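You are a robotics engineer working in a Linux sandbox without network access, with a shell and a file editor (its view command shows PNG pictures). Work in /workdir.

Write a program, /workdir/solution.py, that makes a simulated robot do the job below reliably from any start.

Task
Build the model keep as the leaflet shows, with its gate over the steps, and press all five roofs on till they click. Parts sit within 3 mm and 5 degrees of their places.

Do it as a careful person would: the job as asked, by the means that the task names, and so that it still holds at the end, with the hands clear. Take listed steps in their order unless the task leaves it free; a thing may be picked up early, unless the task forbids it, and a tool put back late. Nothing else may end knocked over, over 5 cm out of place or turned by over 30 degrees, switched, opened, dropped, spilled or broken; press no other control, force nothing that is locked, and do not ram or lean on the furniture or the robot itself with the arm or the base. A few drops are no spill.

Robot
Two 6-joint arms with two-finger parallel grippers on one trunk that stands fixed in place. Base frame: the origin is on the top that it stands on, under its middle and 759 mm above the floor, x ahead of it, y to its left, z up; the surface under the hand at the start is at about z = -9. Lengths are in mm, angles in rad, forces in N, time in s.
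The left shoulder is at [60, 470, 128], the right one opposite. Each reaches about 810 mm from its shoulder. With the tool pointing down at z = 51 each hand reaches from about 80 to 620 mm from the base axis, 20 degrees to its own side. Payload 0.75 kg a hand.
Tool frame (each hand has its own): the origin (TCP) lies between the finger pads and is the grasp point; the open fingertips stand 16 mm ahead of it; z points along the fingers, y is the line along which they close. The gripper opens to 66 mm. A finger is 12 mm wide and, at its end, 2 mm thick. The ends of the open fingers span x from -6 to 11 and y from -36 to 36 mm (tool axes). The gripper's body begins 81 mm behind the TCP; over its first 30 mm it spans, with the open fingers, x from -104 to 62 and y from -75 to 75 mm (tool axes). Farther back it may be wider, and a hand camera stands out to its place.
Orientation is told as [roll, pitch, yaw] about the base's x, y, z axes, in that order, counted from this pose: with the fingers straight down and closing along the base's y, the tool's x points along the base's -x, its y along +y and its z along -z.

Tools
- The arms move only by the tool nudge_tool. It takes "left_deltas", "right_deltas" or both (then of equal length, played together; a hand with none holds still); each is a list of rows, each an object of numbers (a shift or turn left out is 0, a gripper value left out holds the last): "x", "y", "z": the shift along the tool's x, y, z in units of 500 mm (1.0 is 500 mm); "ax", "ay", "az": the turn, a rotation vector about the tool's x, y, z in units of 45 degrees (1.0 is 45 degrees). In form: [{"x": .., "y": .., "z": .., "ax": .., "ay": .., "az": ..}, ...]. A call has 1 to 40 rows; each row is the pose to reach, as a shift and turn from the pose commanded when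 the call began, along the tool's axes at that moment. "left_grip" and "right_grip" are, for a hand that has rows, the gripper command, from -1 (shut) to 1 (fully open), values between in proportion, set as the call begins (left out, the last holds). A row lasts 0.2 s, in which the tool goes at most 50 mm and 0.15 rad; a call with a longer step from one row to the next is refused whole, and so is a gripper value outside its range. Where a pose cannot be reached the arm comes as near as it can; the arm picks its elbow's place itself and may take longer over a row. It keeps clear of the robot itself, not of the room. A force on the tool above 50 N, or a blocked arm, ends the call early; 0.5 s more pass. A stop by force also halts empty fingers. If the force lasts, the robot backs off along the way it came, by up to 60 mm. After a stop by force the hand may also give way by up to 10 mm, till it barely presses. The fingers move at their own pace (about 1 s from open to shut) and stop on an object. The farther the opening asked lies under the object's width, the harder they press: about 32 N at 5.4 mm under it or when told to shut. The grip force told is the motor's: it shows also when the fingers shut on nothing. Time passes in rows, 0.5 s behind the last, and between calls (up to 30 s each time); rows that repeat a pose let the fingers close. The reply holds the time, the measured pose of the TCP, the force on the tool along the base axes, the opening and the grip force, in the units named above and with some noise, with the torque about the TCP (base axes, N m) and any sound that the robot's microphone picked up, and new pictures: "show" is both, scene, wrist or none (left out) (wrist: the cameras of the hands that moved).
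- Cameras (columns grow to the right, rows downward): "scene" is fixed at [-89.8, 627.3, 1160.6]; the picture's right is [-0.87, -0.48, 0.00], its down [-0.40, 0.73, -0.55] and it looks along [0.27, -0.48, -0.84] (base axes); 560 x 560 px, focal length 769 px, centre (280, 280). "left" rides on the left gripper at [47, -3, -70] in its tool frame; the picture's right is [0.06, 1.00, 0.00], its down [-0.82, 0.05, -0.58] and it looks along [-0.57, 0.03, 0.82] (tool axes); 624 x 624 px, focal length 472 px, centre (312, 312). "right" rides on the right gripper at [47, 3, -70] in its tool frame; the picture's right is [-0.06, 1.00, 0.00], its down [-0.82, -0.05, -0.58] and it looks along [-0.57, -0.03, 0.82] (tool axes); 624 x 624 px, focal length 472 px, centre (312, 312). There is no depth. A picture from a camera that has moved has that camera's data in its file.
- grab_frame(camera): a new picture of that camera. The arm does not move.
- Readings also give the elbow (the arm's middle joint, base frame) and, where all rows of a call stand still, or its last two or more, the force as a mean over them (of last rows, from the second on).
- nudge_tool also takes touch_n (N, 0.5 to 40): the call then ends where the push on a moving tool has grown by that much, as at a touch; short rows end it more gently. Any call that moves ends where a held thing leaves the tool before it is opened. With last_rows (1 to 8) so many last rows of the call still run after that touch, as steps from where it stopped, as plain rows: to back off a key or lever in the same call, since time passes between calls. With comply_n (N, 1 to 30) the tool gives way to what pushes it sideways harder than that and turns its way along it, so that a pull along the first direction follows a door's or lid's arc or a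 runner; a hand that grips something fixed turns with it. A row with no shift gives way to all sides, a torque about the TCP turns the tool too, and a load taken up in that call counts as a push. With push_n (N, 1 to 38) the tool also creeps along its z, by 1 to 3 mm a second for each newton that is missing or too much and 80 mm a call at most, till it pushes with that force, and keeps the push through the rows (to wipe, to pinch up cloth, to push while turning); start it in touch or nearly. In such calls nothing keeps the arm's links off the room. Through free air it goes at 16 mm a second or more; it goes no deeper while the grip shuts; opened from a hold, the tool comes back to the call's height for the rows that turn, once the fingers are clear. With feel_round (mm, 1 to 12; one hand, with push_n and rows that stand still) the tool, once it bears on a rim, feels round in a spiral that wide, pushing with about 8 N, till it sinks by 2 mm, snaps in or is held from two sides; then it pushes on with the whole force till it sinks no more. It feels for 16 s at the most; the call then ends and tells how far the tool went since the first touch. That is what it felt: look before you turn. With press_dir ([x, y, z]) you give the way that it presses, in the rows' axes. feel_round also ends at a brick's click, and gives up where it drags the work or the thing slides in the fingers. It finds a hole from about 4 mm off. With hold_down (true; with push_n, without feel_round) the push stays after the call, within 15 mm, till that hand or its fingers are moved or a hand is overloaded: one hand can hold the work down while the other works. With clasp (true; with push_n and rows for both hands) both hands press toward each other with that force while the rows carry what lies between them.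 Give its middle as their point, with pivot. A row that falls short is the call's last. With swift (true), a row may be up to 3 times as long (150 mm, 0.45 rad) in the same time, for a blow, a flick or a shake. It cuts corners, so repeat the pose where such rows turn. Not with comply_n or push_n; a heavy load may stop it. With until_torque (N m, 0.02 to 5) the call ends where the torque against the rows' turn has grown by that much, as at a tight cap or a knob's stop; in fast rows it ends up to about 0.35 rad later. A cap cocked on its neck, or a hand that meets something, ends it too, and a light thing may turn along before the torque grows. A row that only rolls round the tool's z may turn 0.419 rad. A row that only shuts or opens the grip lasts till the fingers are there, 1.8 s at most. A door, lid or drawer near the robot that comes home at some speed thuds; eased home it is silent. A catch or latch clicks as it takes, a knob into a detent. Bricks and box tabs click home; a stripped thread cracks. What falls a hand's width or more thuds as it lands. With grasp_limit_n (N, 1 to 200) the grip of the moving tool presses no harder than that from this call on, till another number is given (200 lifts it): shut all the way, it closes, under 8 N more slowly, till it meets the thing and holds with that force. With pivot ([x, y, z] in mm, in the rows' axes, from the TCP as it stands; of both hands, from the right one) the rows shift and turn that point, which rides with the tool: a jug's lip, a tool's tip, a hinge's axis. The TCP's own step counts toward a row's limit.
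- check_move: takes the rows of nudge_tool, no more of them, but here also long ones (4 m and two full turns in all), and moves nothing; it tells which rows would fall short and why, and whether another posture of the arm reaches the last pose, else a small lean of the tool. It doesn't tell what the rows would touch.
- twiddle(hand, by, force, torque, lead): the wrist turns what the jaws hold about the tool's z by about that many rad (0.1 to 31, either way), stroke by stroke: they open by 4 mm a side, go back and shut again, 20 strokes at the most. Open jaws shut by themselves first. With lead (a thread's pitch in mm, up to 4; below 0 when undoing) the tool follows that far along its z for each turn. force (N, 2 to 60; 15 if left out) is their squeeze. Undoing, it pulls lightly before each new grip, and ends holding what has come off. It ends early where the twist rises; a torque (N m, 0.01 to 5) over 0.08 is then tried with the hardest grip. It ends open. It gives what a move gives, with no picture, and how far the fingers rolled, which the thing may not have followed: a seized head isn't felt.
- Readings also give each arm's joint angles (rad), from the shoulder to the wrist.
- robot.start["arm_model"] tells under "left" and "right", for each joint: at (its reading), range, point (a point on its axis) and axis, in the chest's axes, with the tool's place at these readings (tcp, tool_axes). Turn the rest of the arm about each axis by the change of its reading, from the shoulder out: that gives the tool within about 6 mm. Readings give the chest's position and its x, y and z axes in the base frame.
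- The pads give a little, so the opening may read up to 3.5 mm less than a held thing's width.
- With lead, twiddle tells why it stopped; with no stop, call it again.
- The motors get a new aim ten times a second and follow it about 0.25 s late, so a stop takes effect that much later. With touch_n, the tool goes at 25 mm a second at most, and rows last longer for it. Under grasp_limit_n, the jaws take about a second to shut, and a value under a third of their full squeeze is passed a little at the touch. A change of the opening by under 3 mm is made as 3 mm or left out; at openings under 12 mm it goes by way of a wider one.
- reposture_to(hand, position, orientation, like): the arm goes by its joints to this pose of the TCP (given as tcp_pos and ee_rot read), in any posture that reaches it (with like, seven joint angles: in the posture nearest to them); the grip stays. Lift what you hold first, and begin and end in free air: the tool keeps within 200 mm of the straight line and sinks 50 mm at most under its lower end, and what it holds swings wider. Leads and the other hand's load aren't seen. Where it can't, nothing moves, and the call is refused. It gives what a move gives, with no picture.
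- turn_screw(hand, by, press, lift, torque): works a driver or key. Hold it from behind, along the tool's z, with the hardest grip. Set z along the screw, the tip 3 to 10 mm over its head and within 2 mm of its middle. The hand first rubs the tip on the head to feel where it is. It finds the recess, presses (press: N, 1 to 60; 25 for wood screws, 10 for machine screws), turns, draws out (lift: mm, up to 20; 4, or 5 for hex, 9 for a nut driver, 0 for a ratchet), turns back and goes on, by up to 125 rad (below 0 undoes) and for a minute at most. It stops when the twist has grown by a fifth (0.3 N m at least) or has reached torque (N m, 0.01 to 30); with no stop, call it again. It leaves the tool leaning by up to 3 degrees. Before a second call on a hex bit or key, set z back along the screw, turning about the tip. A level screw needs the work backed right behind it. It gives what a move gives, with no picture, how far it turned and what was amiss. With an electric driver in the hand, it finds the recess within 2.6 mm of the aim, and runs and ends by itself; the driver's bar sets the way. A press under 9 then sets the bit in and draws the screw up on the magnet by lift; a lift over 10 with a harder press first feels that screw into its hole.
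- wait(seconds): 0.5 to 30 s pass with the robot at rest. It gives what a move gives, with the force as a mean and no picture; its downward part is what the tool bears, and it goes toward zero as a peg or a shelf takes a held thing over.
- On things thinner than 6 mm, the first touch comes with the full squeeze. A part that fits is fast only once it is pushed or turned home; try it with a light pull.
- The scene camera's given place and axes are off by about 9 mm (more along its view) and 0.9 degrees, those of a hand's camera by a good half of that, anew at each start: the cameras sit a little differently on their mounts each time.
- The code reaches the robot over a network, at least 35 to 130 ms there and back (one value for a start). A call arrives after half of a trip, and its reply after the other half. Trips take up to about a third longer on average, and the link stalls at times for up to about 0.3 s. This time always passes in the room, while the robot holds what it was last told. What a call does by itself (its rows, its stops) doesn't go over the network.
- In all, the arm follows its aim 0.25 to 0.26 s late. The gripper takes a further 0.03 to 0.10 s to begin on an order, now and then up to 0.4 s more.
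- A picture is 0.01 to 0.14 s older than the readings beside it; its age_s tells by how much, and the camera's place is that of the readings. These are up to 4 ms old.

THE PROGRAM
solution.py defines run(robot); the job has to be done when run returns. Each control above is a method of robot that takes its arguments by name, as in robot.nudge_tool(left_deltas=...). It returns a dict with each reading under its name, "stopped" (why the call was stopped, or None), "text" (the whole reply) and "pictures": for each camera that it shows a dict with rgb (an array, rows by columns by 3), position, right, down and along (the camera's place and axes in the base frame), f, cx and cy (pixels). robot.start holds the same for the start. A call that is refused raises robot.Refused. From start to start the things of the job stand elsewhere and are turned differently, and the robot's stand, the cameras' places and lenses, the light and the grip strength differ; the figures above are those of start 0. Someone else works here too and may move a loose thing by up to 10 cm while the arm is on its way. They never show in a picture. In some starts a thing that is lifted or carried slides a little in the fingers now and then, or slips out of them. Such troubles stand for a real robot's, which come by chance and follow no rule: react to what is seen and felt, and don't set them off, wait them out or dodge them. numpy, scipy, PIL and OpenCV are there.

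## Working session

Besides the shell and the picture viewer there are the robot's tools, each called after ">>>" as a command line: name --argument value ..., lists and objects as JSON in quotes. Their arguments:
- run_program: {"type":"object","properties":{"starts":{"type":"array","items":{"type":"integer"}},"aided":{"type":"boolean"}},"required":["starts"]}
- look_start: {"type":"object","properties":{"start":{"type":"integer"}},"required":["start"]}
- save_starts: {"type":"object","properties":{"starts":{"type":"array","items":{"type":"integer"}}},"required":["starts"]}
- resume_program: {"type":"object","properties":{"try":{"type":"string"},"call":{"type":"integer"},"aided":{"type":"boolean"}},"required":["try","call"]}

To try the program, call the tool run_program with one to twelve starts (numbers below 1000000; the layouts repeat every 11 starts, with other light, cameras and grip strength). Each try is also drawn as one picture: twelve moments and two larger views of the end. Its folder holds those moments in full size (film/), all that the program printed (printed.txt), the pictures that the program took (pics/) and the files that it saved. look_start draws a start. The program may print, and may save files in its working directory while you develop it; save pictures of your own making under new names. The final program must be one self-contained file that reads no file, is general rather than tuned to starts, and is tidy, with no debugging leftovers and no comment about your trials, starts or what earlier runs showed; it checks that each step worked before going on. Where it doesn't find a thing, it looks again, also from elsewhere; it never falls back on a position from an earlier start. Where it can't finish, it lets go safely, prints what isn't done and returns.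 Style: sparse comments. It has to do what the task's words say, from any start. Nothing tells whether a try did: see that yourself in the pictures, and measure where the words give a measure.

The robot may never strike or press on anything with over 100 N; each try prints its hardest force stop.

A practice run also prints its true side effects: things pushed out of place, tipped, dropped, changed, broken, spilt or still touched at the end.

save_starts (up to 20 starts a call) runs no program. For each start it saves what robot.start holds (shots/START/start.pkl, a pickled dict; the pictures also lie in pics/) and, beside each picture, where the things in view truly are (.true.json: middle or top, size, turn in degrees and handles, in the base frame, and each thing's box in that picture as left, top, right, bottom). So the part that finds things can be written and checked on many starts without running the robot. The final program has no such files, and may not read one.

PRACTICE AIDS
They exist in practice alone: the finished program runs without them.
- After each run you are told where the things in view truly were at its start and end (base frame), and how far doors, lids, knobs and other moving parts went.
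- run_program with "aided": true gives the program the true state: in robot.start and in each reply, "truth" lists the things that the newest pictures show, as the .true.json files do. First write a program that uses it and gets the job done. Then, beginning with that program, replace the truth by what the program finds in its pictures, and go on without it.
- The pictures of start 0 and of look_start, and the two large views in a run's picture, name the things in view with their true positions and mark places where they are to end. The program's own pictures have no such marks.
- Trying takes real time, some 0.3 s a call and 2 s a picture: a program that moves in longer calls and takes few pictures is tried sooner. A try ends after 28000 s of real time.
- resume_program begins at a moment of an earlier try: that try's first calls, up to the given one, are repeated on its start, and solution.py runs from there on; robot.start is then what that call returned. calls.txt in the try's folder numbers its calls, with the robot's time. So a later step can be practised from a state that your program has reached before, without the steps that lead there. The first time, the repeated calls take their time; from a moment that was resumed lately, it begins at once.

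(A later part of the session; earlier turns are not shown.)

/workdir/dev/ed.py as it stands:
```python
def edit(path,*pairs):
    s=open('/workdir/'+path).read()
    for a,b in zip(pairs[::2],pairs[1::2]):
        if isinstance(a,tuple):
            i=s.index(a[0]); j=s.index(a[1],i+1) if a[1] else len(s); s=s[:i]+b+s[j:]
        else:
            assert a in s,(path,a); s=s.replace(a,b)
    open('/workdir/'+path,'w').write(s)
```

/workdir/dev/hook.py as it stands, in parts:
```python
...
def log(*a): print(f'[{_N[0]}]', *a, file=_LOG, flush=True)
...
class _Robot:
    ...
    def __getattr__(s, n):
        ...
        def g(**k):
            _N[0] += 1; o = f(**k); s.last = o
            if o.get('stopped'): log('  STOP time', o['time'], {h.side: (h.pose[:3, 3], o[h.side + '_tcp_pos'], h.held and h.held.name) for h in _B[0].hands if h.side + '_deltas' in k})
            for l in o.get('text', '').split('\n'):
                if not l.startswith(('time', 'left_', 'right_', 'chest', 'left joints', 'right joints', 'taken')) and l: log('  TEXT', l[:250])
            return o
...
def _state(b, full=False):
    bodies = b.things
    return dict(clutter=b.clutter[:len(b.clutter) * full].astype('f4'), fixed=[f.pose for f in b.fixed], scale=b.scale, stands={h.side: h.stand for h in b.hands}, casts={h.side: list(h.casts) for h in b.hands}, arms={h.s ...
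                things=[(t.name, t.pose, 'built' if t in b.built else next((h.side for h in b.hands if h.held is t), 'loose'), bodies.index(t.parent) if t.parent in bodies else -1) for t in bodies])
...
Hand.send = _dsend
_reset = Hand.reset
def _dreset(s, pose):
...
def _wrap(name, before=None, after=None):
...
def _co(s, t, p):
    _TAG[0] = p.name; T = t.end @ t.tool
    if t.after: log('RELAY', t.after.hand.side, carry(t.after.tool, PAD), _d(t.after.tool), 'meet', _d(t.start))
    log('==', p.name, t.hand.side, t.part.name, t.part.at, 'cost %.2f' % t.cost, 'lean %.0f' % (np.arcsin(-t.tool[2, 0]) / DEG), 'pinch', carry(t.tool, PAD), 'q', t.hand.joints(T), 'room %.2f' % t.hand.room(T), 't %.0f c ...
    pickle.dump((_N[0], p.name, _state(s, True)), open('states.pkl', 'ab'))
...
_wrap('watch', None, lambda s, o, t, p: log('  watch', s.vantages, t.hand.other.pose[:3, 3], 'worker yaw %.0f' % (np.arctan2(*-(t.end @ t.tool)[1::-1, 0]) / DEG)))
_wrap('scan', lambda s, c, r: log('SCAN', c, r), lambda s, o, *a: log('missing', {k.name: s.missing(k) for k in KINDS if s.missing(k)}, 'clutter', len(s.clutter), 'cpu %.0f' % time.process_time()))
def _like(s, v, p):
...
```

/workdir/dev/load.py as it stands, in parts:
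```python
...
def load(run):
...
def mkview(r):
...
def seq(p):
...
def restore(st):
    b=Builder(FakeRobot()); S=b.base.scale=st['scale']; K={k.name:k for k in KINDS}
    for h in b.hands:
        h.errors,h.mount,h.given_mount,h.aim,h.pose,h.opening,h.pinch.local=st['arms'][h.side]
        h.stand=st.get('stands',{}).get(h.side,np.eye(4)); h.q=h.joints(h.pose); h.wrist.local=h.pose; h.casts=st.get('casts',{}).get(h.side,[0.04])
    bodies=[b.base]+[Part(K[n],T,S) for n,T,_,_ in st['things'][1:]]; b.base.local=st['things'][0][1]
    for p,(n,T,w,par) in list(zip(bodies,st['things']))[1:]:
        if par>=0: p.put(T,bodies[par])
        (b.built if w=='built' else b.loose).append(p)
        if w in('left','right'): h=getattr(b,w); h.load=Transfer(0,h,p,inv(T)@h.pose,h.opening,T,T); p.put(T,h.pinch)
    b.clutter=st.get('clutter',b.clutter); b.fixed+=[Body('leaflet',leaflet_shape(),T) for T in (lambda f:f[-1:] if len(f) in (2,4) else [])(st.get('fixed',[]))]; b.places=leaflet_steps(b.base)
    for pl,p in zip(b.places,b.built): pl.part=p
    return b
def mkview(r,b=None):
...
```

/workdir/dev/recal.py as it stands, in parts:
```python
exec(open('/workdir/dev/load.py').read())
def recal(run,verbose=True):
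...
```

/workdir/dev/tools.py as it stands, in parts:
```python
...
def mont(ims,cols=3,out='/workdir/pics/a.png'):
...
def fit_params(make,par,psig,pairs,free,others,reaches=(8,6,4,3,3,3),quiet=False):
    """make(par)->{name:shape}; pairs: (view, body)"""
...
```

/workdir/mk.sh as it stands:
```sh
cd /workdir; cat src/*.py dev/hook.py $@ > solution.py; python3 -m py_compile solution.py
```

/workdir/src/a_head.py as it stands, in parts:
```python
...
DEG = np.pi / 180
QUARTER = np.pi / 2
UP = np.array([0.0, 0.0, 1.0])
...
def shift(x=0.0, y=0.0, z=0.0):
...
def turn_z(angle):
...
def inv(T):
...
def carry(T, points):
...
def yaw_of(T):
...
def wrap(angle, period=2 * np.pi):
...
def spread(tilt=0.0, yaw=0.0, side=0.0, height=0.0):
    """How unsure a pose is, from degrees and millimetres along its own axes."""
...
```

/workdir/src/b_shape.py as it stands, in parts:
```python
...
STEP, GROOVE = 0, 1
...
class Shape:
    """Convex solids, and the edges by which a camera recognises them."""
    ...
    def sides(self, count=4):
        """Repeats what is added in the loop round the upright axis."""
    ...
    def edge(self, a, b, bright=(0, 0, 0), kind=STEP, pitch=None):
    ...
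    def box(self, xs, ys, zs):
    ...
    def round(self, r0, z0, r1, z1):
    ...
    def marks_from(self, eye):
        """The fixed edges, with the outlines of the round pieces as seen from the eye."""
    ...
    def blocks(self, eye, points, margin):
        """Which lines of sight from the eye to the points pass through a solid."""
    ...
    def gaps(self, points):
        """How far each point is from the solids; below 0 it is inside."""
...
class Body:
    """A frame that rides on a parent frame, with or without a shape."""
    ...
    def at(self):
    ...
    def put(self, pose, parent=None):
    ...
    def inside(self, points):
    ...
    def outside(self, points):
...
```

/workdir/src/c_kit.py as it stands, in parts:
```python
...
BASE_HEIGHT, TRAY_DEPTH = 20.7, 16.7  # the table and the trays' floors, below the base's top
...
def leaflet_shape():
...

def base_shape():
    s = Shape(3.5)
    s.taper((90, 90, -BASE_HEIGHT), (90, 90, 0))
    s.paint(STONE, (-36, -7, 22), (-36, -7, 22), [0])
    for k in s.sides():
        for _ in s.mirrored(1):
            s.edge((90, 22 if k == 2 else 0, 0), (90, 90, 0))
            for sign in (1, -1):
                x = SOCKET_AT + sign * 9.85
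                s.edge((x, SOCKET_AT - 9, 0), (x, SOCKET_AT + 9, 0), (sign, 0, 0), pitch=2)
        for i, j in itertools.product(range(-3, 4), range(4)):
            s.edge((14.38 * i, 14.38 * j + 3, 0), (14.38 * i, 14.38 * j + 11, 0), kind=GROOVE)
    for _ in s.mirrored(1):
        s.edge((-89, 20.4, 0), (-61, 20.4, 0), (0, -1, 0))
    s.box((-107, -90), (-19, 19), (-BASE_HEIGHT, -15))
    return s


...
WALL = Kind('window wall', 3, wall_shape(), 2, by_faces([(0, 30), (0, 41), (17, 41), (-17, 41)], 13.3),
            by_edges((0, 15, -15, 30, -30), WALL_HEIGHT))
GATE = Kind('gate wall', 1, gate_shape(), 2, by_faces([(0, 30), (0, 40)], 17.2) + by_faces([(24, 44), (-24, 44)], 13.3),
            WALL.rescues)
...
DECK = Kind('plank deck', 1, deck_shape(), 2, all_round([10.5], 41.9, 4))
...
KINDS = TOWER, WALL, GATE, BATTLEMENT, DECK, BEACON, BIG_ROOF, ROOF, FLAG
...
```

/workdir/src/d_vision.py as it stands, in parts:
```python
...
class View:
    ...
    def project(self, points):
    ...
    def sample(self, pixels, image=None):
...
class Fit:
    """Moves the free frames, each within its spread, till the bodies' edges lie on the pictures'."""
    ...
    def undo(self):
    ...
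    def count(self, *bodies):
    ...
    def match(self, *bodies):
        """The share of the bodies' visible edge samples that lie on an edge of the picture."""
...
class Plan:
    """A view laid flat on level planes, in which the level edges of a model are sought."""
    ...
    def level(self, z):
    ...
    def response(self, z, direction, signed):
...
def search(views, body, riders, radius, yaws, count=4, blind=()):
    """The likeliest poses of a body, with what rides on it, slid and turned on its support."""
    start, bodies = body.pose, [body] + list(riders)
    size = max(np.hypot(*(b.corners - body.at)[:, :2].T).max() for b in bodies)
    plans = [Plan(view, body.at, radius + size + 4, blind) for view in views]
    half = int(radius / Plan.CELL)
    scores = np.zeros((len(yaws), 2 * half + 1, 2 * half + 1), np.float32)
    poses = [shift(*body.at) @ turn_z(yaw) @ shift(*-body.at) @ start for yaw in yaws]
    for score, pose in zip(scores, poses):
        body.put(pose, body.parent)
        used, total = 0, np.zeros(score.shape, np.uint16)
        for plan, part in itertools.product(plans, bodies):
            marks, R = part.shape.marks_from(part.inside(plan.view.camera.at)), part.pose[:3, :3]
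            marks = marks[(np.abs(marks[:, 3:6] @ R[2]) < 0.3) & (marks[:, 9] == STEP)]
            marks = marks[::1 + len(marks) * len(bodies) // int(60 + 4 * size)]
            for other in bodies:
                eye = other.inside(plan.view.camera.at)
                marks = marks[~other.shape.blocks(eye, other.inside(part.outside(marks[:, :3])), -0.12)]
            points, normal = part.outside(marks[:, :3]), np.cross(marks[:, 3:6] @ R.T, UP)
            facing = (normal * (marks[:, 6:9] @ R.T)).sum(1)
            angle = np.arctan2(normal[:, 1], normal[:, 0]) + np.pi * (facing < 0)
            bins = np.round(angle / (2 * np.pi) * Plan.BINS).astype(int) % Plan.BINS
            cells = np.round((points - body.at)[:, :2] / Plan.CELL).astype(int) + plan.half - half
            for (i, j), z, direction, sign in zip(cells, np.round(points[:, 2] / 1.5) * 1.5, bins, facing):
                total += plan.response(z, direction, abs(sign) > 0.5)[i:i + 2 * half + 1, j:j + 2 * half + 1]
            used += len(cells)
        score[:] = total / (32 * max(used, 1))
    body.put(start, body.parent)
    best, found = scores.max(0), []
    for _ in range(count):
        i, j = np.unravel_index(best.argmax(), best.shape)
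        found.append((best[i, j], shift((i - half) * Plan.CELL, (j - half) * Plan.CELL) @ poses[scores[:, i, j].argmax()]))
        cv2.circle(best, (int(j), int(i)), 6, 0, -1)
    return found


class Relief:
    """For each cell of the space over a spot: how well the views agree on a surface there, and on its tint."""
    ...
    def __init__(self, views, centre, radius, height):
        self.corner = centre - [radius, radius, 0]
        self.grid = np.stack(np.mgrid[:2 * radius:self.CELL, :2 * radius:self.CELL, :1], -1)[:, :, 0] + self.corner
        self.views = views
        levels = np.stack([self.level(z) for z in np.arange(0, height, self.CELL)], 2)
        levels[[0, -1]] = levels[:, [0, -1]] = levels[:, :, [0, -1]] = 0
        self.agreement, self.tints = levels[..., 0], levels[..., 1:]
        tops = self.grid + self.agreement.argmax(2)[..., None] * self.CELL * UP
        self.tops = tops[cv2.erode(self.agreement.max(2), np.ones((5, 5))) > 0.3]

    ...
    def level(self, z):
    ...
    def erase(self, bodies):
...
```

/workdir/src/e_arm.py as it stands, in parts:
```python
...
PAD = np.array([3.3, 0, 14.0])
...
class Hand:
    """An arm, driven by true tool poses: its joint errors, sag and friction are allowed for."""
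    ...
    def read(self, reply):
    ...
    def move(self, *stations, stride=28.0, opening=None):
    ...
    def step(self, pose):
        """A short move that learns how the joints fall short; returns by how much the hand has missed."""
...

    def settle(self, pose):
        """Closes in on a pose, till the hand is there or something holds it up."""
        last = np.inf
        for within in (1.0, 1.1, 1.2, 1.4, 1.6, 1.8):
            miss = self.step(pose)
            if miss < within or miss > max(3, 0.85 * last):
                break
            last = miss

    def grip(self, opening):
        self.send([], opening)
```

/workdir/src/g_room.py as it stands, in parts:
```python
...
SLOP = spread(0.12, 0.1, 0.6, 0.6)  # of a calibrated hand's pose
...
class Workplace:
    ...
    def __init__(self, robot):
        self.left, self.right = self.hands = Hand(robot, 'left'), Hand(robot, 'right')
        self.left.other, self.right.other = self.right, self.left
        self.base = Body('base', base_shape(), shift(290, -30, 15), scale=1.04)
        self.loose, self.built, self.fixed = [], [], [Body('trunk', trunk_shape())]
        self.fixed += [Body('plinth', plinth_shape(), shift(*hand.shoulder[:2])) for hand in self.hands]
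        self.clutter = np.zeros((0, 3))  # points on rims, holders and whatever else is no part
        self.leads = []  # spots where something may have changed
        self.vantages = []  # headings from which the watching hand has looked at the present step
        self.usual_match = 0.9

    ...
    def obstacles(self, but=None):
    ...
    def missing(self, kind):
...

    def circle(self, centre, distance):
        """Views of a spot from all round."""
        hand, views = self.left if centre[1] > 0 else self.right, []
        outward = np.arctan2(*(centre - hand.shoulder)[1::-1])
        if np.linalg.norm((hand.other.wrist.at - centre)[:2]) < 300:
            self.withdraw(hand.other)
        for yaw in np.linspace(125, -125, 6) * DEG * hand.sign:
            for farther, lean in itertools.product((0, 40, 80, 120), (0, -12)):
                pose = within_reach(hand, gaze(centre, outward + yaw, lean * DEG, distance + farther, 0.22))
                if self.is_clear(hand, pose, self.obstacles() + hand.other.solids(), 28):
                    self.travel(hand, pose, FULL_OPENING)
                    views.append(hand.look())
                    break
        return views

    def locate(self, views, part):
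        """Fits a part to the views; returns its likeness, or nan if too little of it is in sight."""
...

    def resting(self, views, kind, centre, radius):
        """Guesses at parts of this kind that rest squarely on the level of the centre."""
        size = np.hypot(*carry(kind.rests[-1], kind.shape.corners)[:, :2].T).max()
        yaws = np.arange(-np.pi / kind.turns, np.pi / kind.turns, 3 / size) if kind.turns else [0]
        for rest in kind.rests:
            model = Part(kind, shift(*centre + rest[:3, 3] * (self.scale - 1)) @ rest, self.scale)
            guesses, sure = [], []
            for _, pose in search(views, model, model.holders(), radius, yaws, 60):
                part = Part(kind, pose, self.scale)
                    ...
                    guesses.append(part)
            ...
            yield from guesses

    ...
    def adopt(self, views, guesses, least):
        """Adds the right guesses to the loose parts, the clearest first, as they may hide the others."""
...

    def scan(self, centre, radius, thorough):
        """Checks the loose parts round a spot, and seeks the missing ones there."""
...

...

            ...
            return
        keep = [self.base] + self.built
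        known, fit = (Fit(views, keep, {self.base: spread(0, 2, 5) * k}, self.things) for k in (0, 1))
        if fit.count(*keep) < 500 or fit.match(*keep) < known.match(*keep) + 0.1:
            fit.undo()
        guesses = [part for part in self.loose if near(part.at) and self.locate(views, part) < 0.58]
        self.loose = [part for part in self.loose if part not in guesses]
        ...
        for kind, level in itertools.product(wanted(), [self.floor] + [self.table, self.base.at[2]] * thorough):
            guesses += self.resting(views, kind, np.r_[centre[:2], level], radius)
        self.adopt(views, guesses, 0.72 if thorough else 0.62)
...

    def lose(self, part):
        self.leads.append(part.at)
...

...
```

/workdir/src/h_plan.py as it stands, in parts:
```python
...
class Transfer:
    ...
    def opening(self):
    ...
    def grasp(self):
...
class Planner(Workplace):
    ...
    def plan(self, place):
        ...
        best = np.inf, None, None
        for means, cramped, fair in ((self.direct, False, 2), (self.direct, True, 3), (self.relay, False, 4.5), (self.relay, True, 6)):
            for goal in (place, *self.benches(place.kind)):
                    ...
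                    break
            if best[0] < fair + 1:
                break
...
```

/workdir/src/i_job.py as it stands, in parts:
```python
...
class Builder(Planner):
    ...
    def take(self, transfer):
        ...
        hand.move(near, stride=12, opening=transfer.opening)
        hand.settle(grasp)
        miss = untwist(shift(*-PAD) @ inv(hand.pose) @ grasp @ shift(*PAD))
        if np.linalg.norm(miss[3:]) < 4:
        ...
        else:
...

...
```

View /workdir/pics/a.png

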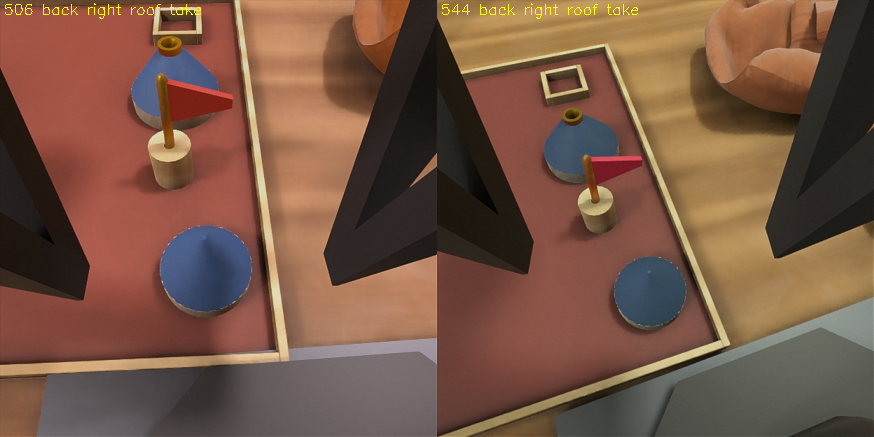

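```bash
cd /workdir && cat > /tmp/e6.py <<'EOF'
exec(open('/workdir/dev/ed.py').read())
edit('src/d_vision.py',
("    plans = [Plan(","    best, found = scores"),
'''    half = int(radius / Plan.CELL)
    span = 2 * half + 1
    totals, used = np.zeros((len(yaws), span, span), np.uint16), np.zeros((len(yaws), 1, 1), np.float32)
    poses = [shift(*body.at) @ turn_z(yaw) @ shift(*-body.at) @ start for yaw in yaws]
    for view in views:
        plan, eye = Plan(view, body.at, radius + size + 4, blind), view.camera.at
        for (k, pose), part in itertools.product(enumerate(poses), bodies):
            body.put(pose, body.parent)
            marks, R = part.shape.marks_from(part.inside(eye)), part.pose[:3, :3]
            marks = marks[(np.abs(marks[:, 3:6] @ R[2]) < 0.3) & (marks[:, 9] == STEP)]
            marks = marks[::1 + len(marks) * len(bodies) // int(60 + 4 * size)]
            for other in bodies:
                marks = marks[~other.shape.blocks(other.inside(eye), other.inside(part.outside(marks[:, :3])), -0.12)]
            points, normal = part.outside(marks[:, :3]), np.cross(marks[:, 3:6] @ R.T, UP)
            facing = (normal * (marks[:, 6:9] @ R.T)).sum(1)
            angle = np.arctan2(normal[:, 1], normal[:, 0]) + np.pi * (facing < 0)
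            bins = np.round(angle / (2 * np.pi) * Plan.BINS).astype(int) % Plan.BINS
            cells = np.round((points - body.at)[:, :2] / Plan.CELL).astype(int) + plan.half - half
            for (i, j), z, direction, sign in zip(cells, np.round(points[:, 2] / 1.5) * 1.5, bins, facing):
                totals[k] += plan.response(z, direction, abs(sign) > 0.5)[i:i + span, j:j + span]
            used[k] += len(cells)
    body.put(start, body.parent)
    scores = totals / (32 * np.maximum(used, 1))
''',
("        levels = np.stack([self.level(z)","        self.agreement, self.tints"),
'''        levels = np.zeros((*self.grid.shape[:2], int(height / self.CELL), 4), np.float16)
        for k in range(1, levels.shape[2] - 1):
            levels[1:-1, 1:-1, k] = self.level(k * self.CELL)[1:-1, 1:-1]
''',
"cv2.erode(self.agreement.max(2), np","cv2.erode(self.agreement.max(2).astype(np.float32), np")
edit('src/g_room.py',
"def resting(self, views, kind, centre, radius):","def resting(self, views, kind, rests, centre, radius):",
"carry(kind.rests[-1], kind","carry(rests[-1], kind",
"for rest in kind.rests:","for rest in rests:",
"self.resting(views, kind, np.r_","self.resting(views, kind, kind.rests if thorough else kind.rests[:1], np.r_")
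edit('src/h_plan.py',"            if best[0] < fair + 1:","            if best[0] < fair + (best[2] is not place):",
"(self.direct, True, 3), (self.relay, False, 4.5)","(self.direct, True, 3.5), (self.relay, False, 5)")
edit('src/e_arm.py',
("    def settle(","    def grip("),
'''    def settle(self, pose):
        """Closes in on a pose; returns whether nothing has held the hand up."""
        last = np.inf
        for within in (1.0, 1.1, 1.2, 1.4, 1.6, 1.8):
            miss = self.step(pose)
            if self.force[2] > 17 or miss > max(3, 0.85 * last):
                self.trim = np.zeros((2, 6))
                self.move(self.pose @ shift(z=-1.5))
                return False
            if miss < within:
                break
            last = miss
        return True

''')
edit('src/i_job.py',
'''        hand.settle(grasp)
''','''        if not hand.settle(grasp):
            hand.grip(transfer.width + transfer.margin / 3)
            hand.settle(grasp)
''')
edit('dev/hook.py',"'right joints', 'taken')","'right joints', 'taken', 'stops so', 'every row', 'right hand would', 'left hand would')",
"'pinch', carry(t.tool, PAD), 'q'","'m%.0f s%.0f' % (t.margin, t.skew / DEG), 'pinch', carry(t.tool, PAD), 'q'",
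"_reset = Hand.reset","_settle = Hand.settle\ndef _dsettle(s, pose):\n    ok = _settle(s, pose)\n    if not ok: log('HELDUP', _TAG[0], (s.pose - pose)[:3, 3])\n    return ok\nHand.settle = _dsettle\n_reset = Hand.reset")
edit('dev/sum.sh','SLOPES|','SLOPES|HELDUP|')
EOF
python3 /tmp/e6.py; python3 /tmp/t48.py 018_start30 & cat > /tmp/t49.py <<'EOF'
import time
exec(open('/workdir/dev/load.py').read())
np.set_printoptions(precision=0)
for d in sorted(glob.glob('runs/018_*/plans.pkl')):
    M=seq(d.replace('plans','moves')); S=seq(d.replace('plans','states'))
    print(d[9:16],[(m['n'],[s[1] for s in S if s[0]<m['n']][-1][-12:],m['who'][2 if m['who'][1]=='step' else 1],round(np.linalg.norm(m['F']))) for m in M if np.linalg.norm(m['F'])>19 and m['n']>66 and m['who'][0]!='press'])
for run in ('018_start27','018_start32'):
    S=seq(f'runs/{run}/plans.pkl'); s=[s for s in S if s[1]=='back right roof'][0]; b=restore(s[2]); pl=[p for p in b.places if p.name==s[1]][0]
    t0=time.time(); f,to=b.plan(pl); print('%.2f'%f.cost,f.grasp[:3,0]*10,f.grasp[:3,2]*10,f.margin,f.skew/DEG,'%.0fs'%(time.time()-t0))
EOF
python3 /tmp/t49.py; wait; grep -h "== back right roof" runs/018_*/dev.txt | cut -c1-140
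```

```text
start22 [(531, 'k right roof', 'settle', 25)]
start24 [(523, 'k right roof', 'settle', 27), (524, 'k right roof', 'settle', 31), (525, 'k right roof', 'settle', 43), (526, 'k right roof', 'settle', 47), (527, 'k right roof', 'settle', 50), (528, 'k right roof', 'settle', 49), (529, 'k right roof', 'take', 42)]
start25 []
start26 []
start27 [(508, 'k right roof', 'settle', 31), (509, 'k right roof', 'settle', 39), (510, 'k right roof', 'settle', 48)]
start28 [(511, 'k right roof', 'settle', 22), (512, 'k right roof', 'settle', 33), (513, 'k right roof', 'settle', 36), (514, 'k right roof', 'settle', 40), (515, 'k right roof', 'settle', 41), (516, 'k right roof', 'settle', 38), (517, 'k right roof', 'take', 46)]
start29 []
start30 []
start32 [(546, 'k right roof', 'settle', 33), (547, 'k right roof', 'settle', 42)]
0.93 [-10.   3.   2.] [ -2.   0. -10.] 13 0.0 0s
2.34 [-10.   3.   2.] [ -2.   0. -10.] 7.0 0.0 3s
(105, 105)
before relief (153, 251)
after (309, 309) float16 (320, 320, 112)
before relief (176, 309)
after (310, 310) float16 (320, 320, 112)
55.1607711315155 20 7137 (156, 310)
[525] == back right roof right small roof [ 206.5 -408.1   -4.3] cost 2.03 lean -5 pinch [0. 0. 5.] q [ 0.9  0.4  1.4 -0.   1.4 -0.4] room 0
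[517] == back right roof right small roof [ 234.8 -434.9   -3. ] cost 0.37 lean -0 pinch [0.  0.  5.5] q [ 0.9  0.5  1.2 -0.   1.5 -0.5] roo
[548] == back right roof right small roof [ 277.6 -394.1    0.4] cost 1.38 lean 10 pinch [0.  0.  4.9] q [ 1.   0.6  1.  -0.1  1.3  0.5] roo
[533] == back right roof right small roof [ 252.1 -421.1    3. ] cost 1.06 lean -0 pinch [0.  0.  5.4] q [ 0.9  0.5  1.2  0.   1.4 -0.5] roo
[502] == back right roof right small roof [ 210.4 -430.3   -2.3] cost 0.91 lean -5 pinch [0.  0.  5.3] q [ 1.   0.4  1.4 -0.   1.5 -0.4] roo
[524] == back right roof right small roof [ 210.7 -429.4   -2.5] cost 2.21 lean -5 pinch [0.  0.  5.3] q [ 1.   0.4  1.4 -0.   1.5 -0.4] roo
[505] == back right roof right small roof [ 247.5 -383.    -5.5] cost 0.50 lean -0 pinch [0.  0.  5.2] q [ 0.9  0.7  0.9 -0.   1.6  0.4] roo
[526] == back right roof right small roof [ 286.4 -428.9   -2.8] cost 0.90 lean 10 pinch [0.  0.  5.5] q [ 0.9  0.5  1.3  0.   1.3 -0.5] roo
[521] == back right roof right small roof [ 214.  -401.3   -2.1] cost 1.44 lean -5 pinch [0. 0. 5.] q [ 0.9  0.7  0.9 -0.1  1.5 -1.2] room 0
[540] == back right roof right small roof [ 209.4 -430.1   -2.4] cost 2.31 lean -5 pinch [0.  0.  5.4] q [ 1.   0.5  1.2 -0.1  1.5 -0.6] roo
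[566] == back right roof right small roof [ 208.3 -429.    -2.6] cost 2.21 lean -10 pinch [0.  0.  5.4] q [ 1.   0.6  1.1 -0.1  1.6 -0.6] ro
```

```bash
cd /workdir && python3 - <<'EOF'
import json,glob
for k in (0,5):
    J=json.load(open(f'shots/{k}/pics/000_scene.true.json')); J=J if isinstance(J,list) else list(J.values())[0]
    print(sorted({x['name'] for x in J}))
EOF
cat > /tmp/t50.py <<'EOF'
exec(open('/workdir/dev/load.py').read())
ims=[]
for run in ('018_start24','018_start25'):
    R=load('runs/'+run); b=restore(seq(f'runs/{run}/plans.pkl')[0][2])
    for rs,kinds in ((R[18:24],(WALL,GATE)),(R[24:30],(DECK,))):
        P=[p for p in b.loose if p.kind in kinds]; c=np.mean([p.at for p in P],0); yaw=wrap(yaw_of(P[0].pose),QUARTER)
        F=shift(c[0],c[1],b.floor+5)@turn_z(yaw)@shift(*(np.array([-50,-40,0])*b.scale*(DECK in kinds))); s=np.arange(180,-180,-1.)*b.scale
        G=carry(F,np.stack(np.meshgrid(s,s,0.,indexing='ij'),-1)[:,:,0]); L=[]
        for v in map(mkview,rs):
            px=v.project(G); L.append(np.where(v.sample(px,v.opening())[...,None]>.5,v.sample(px),np.nan))
        im=np.nan_to_num(np.nanmedian(L,0))[...,::-1].astype('u1').copy()
        q=(180-carry(inv(F),b.clutter)[:,:2]/b.scale).round().astype(int); q=q[((q>=0)&(q<360)).all(1)][::2]; im[q[:,0],q[:,1]]=(0,255,0)
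        ims.append(im)
mont(ims,4)
EOF
python3 -W ignore /tmp/t50.py
```

```text
Traceback (most recent call last):
  File "<stdin>", line 4, in <module>
TypeError: 'float' object is not iterable
```

View /workdir/pics/a.png

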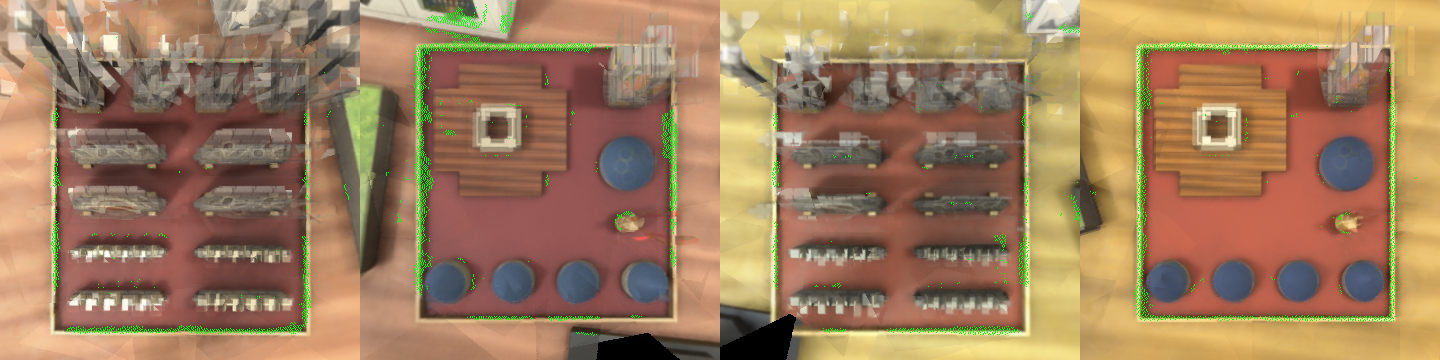

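```bash
cd /workdir && cat > /tmp/t51.py <<'EOF'
import time
exec(open('/workdir/dev/load.py').read())
def make(p):
    s=Shape(6.0)
    for k in s.sides():
        a,c=(p['b'],p['a']) if k%2 else (p['a'],p['b']); t,h=p['t'],p['h']
        s.box((a-t,a),(-c,c),(-4,h))
        s.edge((a,-c,h),(a,c,h)); s.edge((a-t,t-c,h),(a-t,c-t,h),(1,0,0)); s.edge((a-t,t-c,p['f']),(a-t,c-t,p['f']),(0,0,1)); s.edge((a,-c,p['g']),(a,c,p['g']))
    return {'tray':s}
for run in ('018_start24','018_start25','018_start27','018_start22','018_start30'):
    R=load('runs/'+run); b=restore(seq(f'runs/{run}/plans.pkl')[0][2])
    for rs,h in ((R[18:24],b.left),(R[24:30],b.right)):
        vs=[mkview(r) for r in rs]; p0=dict(a=138,b=128,t=4,h=5,f=0,g=-4); t0=time.time()
        tr=Body('tray',make(p0)['tray'],shift(*(b.base.at+[45,285*h.sign,0])[:2],b.floor),None,b.scale)
        F=search(vs,tr,[],90,np.arange(-30,31,1)*DEG,2); tr.local=F[0][1]; f=Fit(vs,[tr],{tr:spread(.3,1,2,1)},b.things)
        print(run[4:],'%.3f %.2f %.2f m%.2f %.0fs'%(b.scale,F[0][0],F[1][0],f.match(tr),time.time()-t0),(tr.at-b.base.at-[45,285*h.sign,0])[:2].round(),end=' ')
        tr.local[2,3]=b.floor
        fit_params(make,p0,{'*':2},[(v,tr) for v in vs],{tr:spread(.3,1,2,.01),**{v.wrist:SLOP for v in vs}},b.things+[tr])
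EOF
python3 /tmp/t51.py | sed 's/([0-9.]*)//g'
```

```text
start24 1.106 0.46 0.40 m0.70 2s [-13.   0.] a=137.99 b=128.45 t=3.68 h=5.60 f=5.61 g=-4.00 | n 1275 match 1.00 mad 0.05
start24 1.106 0.52 0.42 m0.76 2s [-31.   3.] a=138.10 b=128.58 t=3.89 h=6.34 f=6.31 g=-4.00 | n 1602 match 1.00 mad 0.07
start25 0.987 0.48 0.41 m0.66 2s [-47.   6.] a=137.97 b=128.43 t=3.94 h=4.79 f=4.68 g=-1.32 | n 1361 match 0.99 mad 0.10
start25 0.987 0.63 0.51 m0.81 2s [-1. 10.] a=137.81 b=128.30 t=3.70 h=6.14 f=6.12 g=-2.07 | n 2148 match 1.00 mad 0.06
start27 1.060 0.51 0.42 m0.80 2s [ 33. -10.] a=138.08 b=128.55 t=3.79 h=5.19 f=5.15 g=-3.47 | n 1466 match 0.99 mad 0.07
start27 1.060 0.56 0.45 m0.71 2s [ 19. -11.] a=138.44 b=128.90 t=3.83 h=5.35 f=5.32 g=-4.00 | n 1743 match 0.97 mad 0.07
start22 0.996 0.51 0.42 m0.76 2s [31.  8.] a=137.93 b=128.47 t=3.82 h=5.80 f=5.76 g=-2.50 | n 1571 match 0.99 mad 0.06
start22 0.996 0.59 0.46 m0.70 2s [-20.  19.] a=138.27 b=128.71 t=3.74 h=5.44 f=5.40 g=-2.12 | n 2081 match 0.98 mad 0.06
start30 1.000 0.51 0.42 m0.75 2s [-35. -22.] a=138.16 b=128.65 t=4.00 h=5.09 f=4.96 g=-1.95 | n 1511 match 0.98 mad 0.11
start30 1.000 0.60 0.50 m0.70 2s [-57.   7.] a=138.22 b=128.66 t=3.97 h=5.76 f=5.65 g=0.34 | n 2043 match 1.00 mad 0.09
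```

```bash
cd /workdir && cat > /tmp/e7.py <<'EOF'
exec(open('/workdir/dev/ed.py').read())
edit('src/c_kit.py','def base_shape():','''def tray_shape():
    s = Shape(6.0)
    rim, top = 3.85, 5.6
    for k in s.sides():
        face, corner = (128.55, 138.1) if k % 2 else (138.1, 128.55)
        s.box((face - rim, face), (-corner, corner), (TRAY_DEPTH - BASE_HEIGHT, top))
        s.edge((face, -corner, top), (face, corner, top))
        s.edge((face - rim, rim - corner, top), (face - rim, corner - rim, top), (1, 0, 0))
    return s


def base_shape():''')
edit('src/g_room.py',
('    def scan(','    def lose('),
'''    def take_stock(self, views, centre, radius, thorough):
        """Checks the keep and the loose parts round a spot, and seeks the missing parts there."""
        def near(points):
            return np.linalg.norm((points - centre)[..., :2], axis=-1) < radius

        def wanted():
            return [kind for kind in KINDS if self.missing(kind)]

        if len(views) < 3:
            return
        keep = [self.base] + self.built
        known, fit = (Fit(views, keep, {self.base: spread(0, 2, 5) * k}, self.things) for k in (0, 1))
        if fit.count(*keep) < 500 or fit.match(*keep) < known.match(*keep) + 0.1 or not thorough:
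            fit.undo()
        guesses = [part for part in self.loose if near(part.at) and self.locate(views, part) < 0.58]
        self.loose = [part for part in self.loose if part not in guesses]
        self.leads += [part.at for part in guesses]
        for kind, level in itertools.product(wanted(), [self.floor] + [self.table, self.base.at[2]] * thorough):
            guesses += self.resting(views, kind, kind.rests if thorough else kind.rests[:1], np.r_[centre[:2], level], radius)
        self.adopt(views, guesses, 0.72 if thorough else 0.62)
        relief = Relief(views, np.r_[centre[:2], self.table - 2], radius, 140)
        while thorough and wanted():
            relief.erase(self.things)
            fallen = [part for kind in wanted() for part in self.fallen(views, kind, relief)]
            if not self.adopt(views, [part for part in guesses if part not in self.loose] + fallen, 0.62):
                break
        points = relief.tops[relief.tops[:, 2] > self.floor + 3]
        for body in self.obstacles():
            points = points[body.shape.gaps(body.inside(points)) > 4]
        self.clutter = np.vstack([self.clutter[~near(self.clutter)], points])

    def find_tray(self, views, centre):
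        tray = Body('tray', tray_shape(), shift(*centre[:2], self.floor), scale=self.scale)
        for _, tray.local in search(views, tray, [], 110, np.arange(-30, 31) * DEG):
            if Fit(views, [tray], {tray: spread(0.2, 1, 2, 0.3)}, self.things).match(tray) > 0.6:
                return self.fixed.append(tray)

    def survey(self):
        """Looks over the trays on both sides of the base, and keeps the hands off the leaflet behind them."""
        for hand in self.hands:
            centre = self.base.at + [45, 285 * hand.sign, 0]
            views = self.circle(centre, 330)
            self.find_tray(views, centre)
            self.take_stock(views, centre, 200, thorough=False)
        frame = turn_z(np.median([wrap(yaw_of(body.pose), QUARTER) for body in self.things]))
        rear = max(carry(inv(frame), body.corners)[:, 0].max() for body in self.things)
        self.fixed.append(Body('leaflet', leaflet_shape(), frame @ shift(rear + 25, frame[:3, 1] @ self.base.at, self.table)))
        self.seek()

    def seek(self):
        """Looks where something has changed, and then farther and farther off till no part is missing."""
        start = self.leads[0] if self.leads else self.base.at + [50, 250, 0]
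        spots = [self.base.at + [x, y, 0] for x in (-60, 110) for y in range(-340, 341, 170)]
        spots.sort(key=lambda spot: np.linalg.norm(spot - start))
        seen = []
        while (self.leads and not seen) or (any(map(self.missing, KINDS)) and spots):
            spot = (self.leads or spots).pop(0)
            if all(np.linalg.norm((spot - other)[:2]) > 45 for other in seen):
                self.take_stock(self.circle(spot, 255), spot, 125, thorough=True)
                seen.append(spot)
        self.leads = []

''',
'''    def circle(self, centre, distance):
        """Views of a spot from all round."""
''','''    def circle(self, spot, distance):
        """Views of a spot from all round."""
        centre = np.r_[spot[:2], self.floor + 20]
''',
'''        keep = [self.base] + self.built
        known, fit = (Fit(views, keep, {self.base: spread(0, 2, 5) * k}, self.things) for k in (0, 1))
        if fit.count(*keep) < 500 or fit.match(*keep) < known.match(*keep) + 0.1 or not thorough:
            fit.undo()
''','''        if thorough:
            keep = [self.base] + self.built
            known, fit = (Fit(views, keep, {self.base: spread(0, 2, 5) * k}, self.things) for k in (0, 1))
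            if fit.count(*keep) < 500 or fit.match(*keep) < known.match(*keep) + 0.1:
                fit.undo()
''',"# points on rims, holders and whatever else is no part","# points on holders and whatever else has no model")
edit('dev/hook.py',"_wrap('scan', lambda s, c, r:","_wrap('take_stock', lambda s, v, c, r:",
"fixed=[f.pose for f in b.fixed],","fixed2=[(f.name, f.pose) for f in b.fixed[3:]],")
edit('dev/load.py',"; b.places=leaflet_steps","; b.fixed+=[Body(n,globals()[n+'_shape'](),T,None,S if n=='tray' else 1) for n,T in st.get('fixed2',[])]; b.places=leaflet_steps")
EOF
python3 /tmp/e7.py; cat > /tmp/t10.py <<'EOF'
exec(open('/workdir/dev/fall.py').read())
np.set_printoptions(precision=0)
for run in sys.argv[1:]:
    R=load('runs/'+run); b=restore(R[18]['state']); it=iter([R[18:24],R[24:30]])
    b.circle=lambda c,d:[mkview(r) for r in next(it)]
    ft=b.find_tray; ms=[]
    def f(v,c): ft(v,c); t=b.fixed[-1]; ms.append(round(float(Fit(v,[t],{t:spread()},b.things).match(t)),2))
    b.find_tray=f
    t=time.time(); b.survey(); out=[len(b.loose),len(b.clutter),ms]
    for pl in b.places:
        while not pl.part:
            tr,to=b.plan(pl)
            out.append('%.1f'%tr.cost+('B' if to is not pl else ' %s l%.0f m%.0f s%.0f %s|'%(pl.name[:16],np.arcsin(-tr.tool[2,0])/DEG,tr.margin,tr.skew/DEG,tr.grasp[:2,0]*10) if tr.cost>2 or tr.margin!=13 or tr.after else ''))
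            tr.part.put(to.pose,to.host)
            if to is pl: pl.part=tr.part; b.loose.remove(tr.part); b.built.append(tr.part)
    print(run[4:],'%.0fs'%(time.time()-t),*out,flush=True)
EOF
python3 /tmp/t10.py 018_start22 018_start24 018_start25 > /tmp/o1.txt 2>&1 & python3 /tmp/t10.py 018_start27 018_start32 018_start30; wait; cat /tmp/o1.txt
```

```text
start27 76s 20 2015 [0.79, 0.79] 1.2 0.4 0.2 0.1 0.3B 0.2 1.2 0.3 0.2 0.3 2.4 right battlement l30 m13 s0 [0. 9.]| 1.3 1.0 0.9 0.3 0.4 1.0 0.4 1.9 back right roof l-10 m7 s0 [-10.   3.]| 0.0 0.6
start32 72s 20 2920 [0.74, 0.79] 1.1 0.5 0.2 0.1 0.3B 0.2 1.0 0.4 0.2 0.2 0.6B 1.0 0.8 0.9 0.8 0.1 0.4 1.2 0.7 1.7 back right roof l-10 m7 s0 [-9. -5.]| 0.0 0.7
start30 64s 20 1754 [0.71, 0.76] 0.8 0.6 0.2 0.0 0.4B 0.2 0.7 0.4 0.3 0.9 2.1 right battlement l30 m13 s0 [ 0. -9.]| 0.9 0.8 1.5 0.1 0.4 1.8 0.8 1.5 0.2 1.0
start22 77s 20 931 [0.75, 0.76] 1.6 0.6 0.4 0.1 0.9B 0.2 1.8 0.3 0.4 0.1 2.4 right battlement l30 m13 s0 [-0. -9.]| 1.5 0.7 1.5 0.0 0.4 0.7 0.8 2.0 back right roof l-10 m7 s0 [-9. -5.]| 0.0 0.4
start24 71s 20 1965 [0.65, 0.9] 1.6 0.7 0.3 0.0 0.8B 0.2 2.2 back window wall l20 m13 s0 [2. 9.]| 0.4 0.7 0.4 2.4 right battlement l35 m13 s0 [-2. -8.]| 1.4 0.8 0.9 0.1 0.5 1.4 0.3 0.9 0.3 1.0
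start25 63s 20 1198 [0.62, 0.84] 0.5 0.6 0.2 0.0 0.2B 0.2 0.2 0.5 0.3 0.3 1.0B 1.0 1.1 1.5 1.4 0.2 0.4 1.6 0.8 1.4 0.4 1.5
```

```bash
cd /workdir && cat > /tmp/e8.py <<'EOF'
exec(open('/workdir/dev/ed.py').read())
edit('src/g_room.py',
'''            if Fit(views, [tray], {tray: spread(0.2, 1, 2, 0.3)}, self.things).match(tray) > 0.6:
                return self.fixed.append(tray)
''','''            fit = Fit(views, [tray], {tray: spread(0.3, 1, 2, 0.7), **{view.wrist: SLOP for view in views}}, self.things)
            if fit.match(tray) > 0.6:
                return self.fixed.append(tray)
            fit.undo()
''')
edit('src/i_job.py','''        if not hand.settle(grasp):
''','''        hand.step(grasp + (near - grasp) / 5)
        if not hand.settle(grasp):
''')
EOF
python3 /tmp/e8.py; python3 /tmp/t10.py 018_start24 > /tmp/o1.txt 2>&1 & python3 /tmp/t10.py 018_start25 | cut -c1-60; wait; cut -c1-60 /tmp/o1.txt; sh mk.sh dev/drop.py
```

```text
start25 64s 20 937 [0.75, 0.95] 0.5 0.6 0.2 0.0 0.2B 0.2 0.2
start24 67s 20 1776 [0.76, 0.94] 1.6 0.7 0.3 0.0 0.8B 0.2 2.
```

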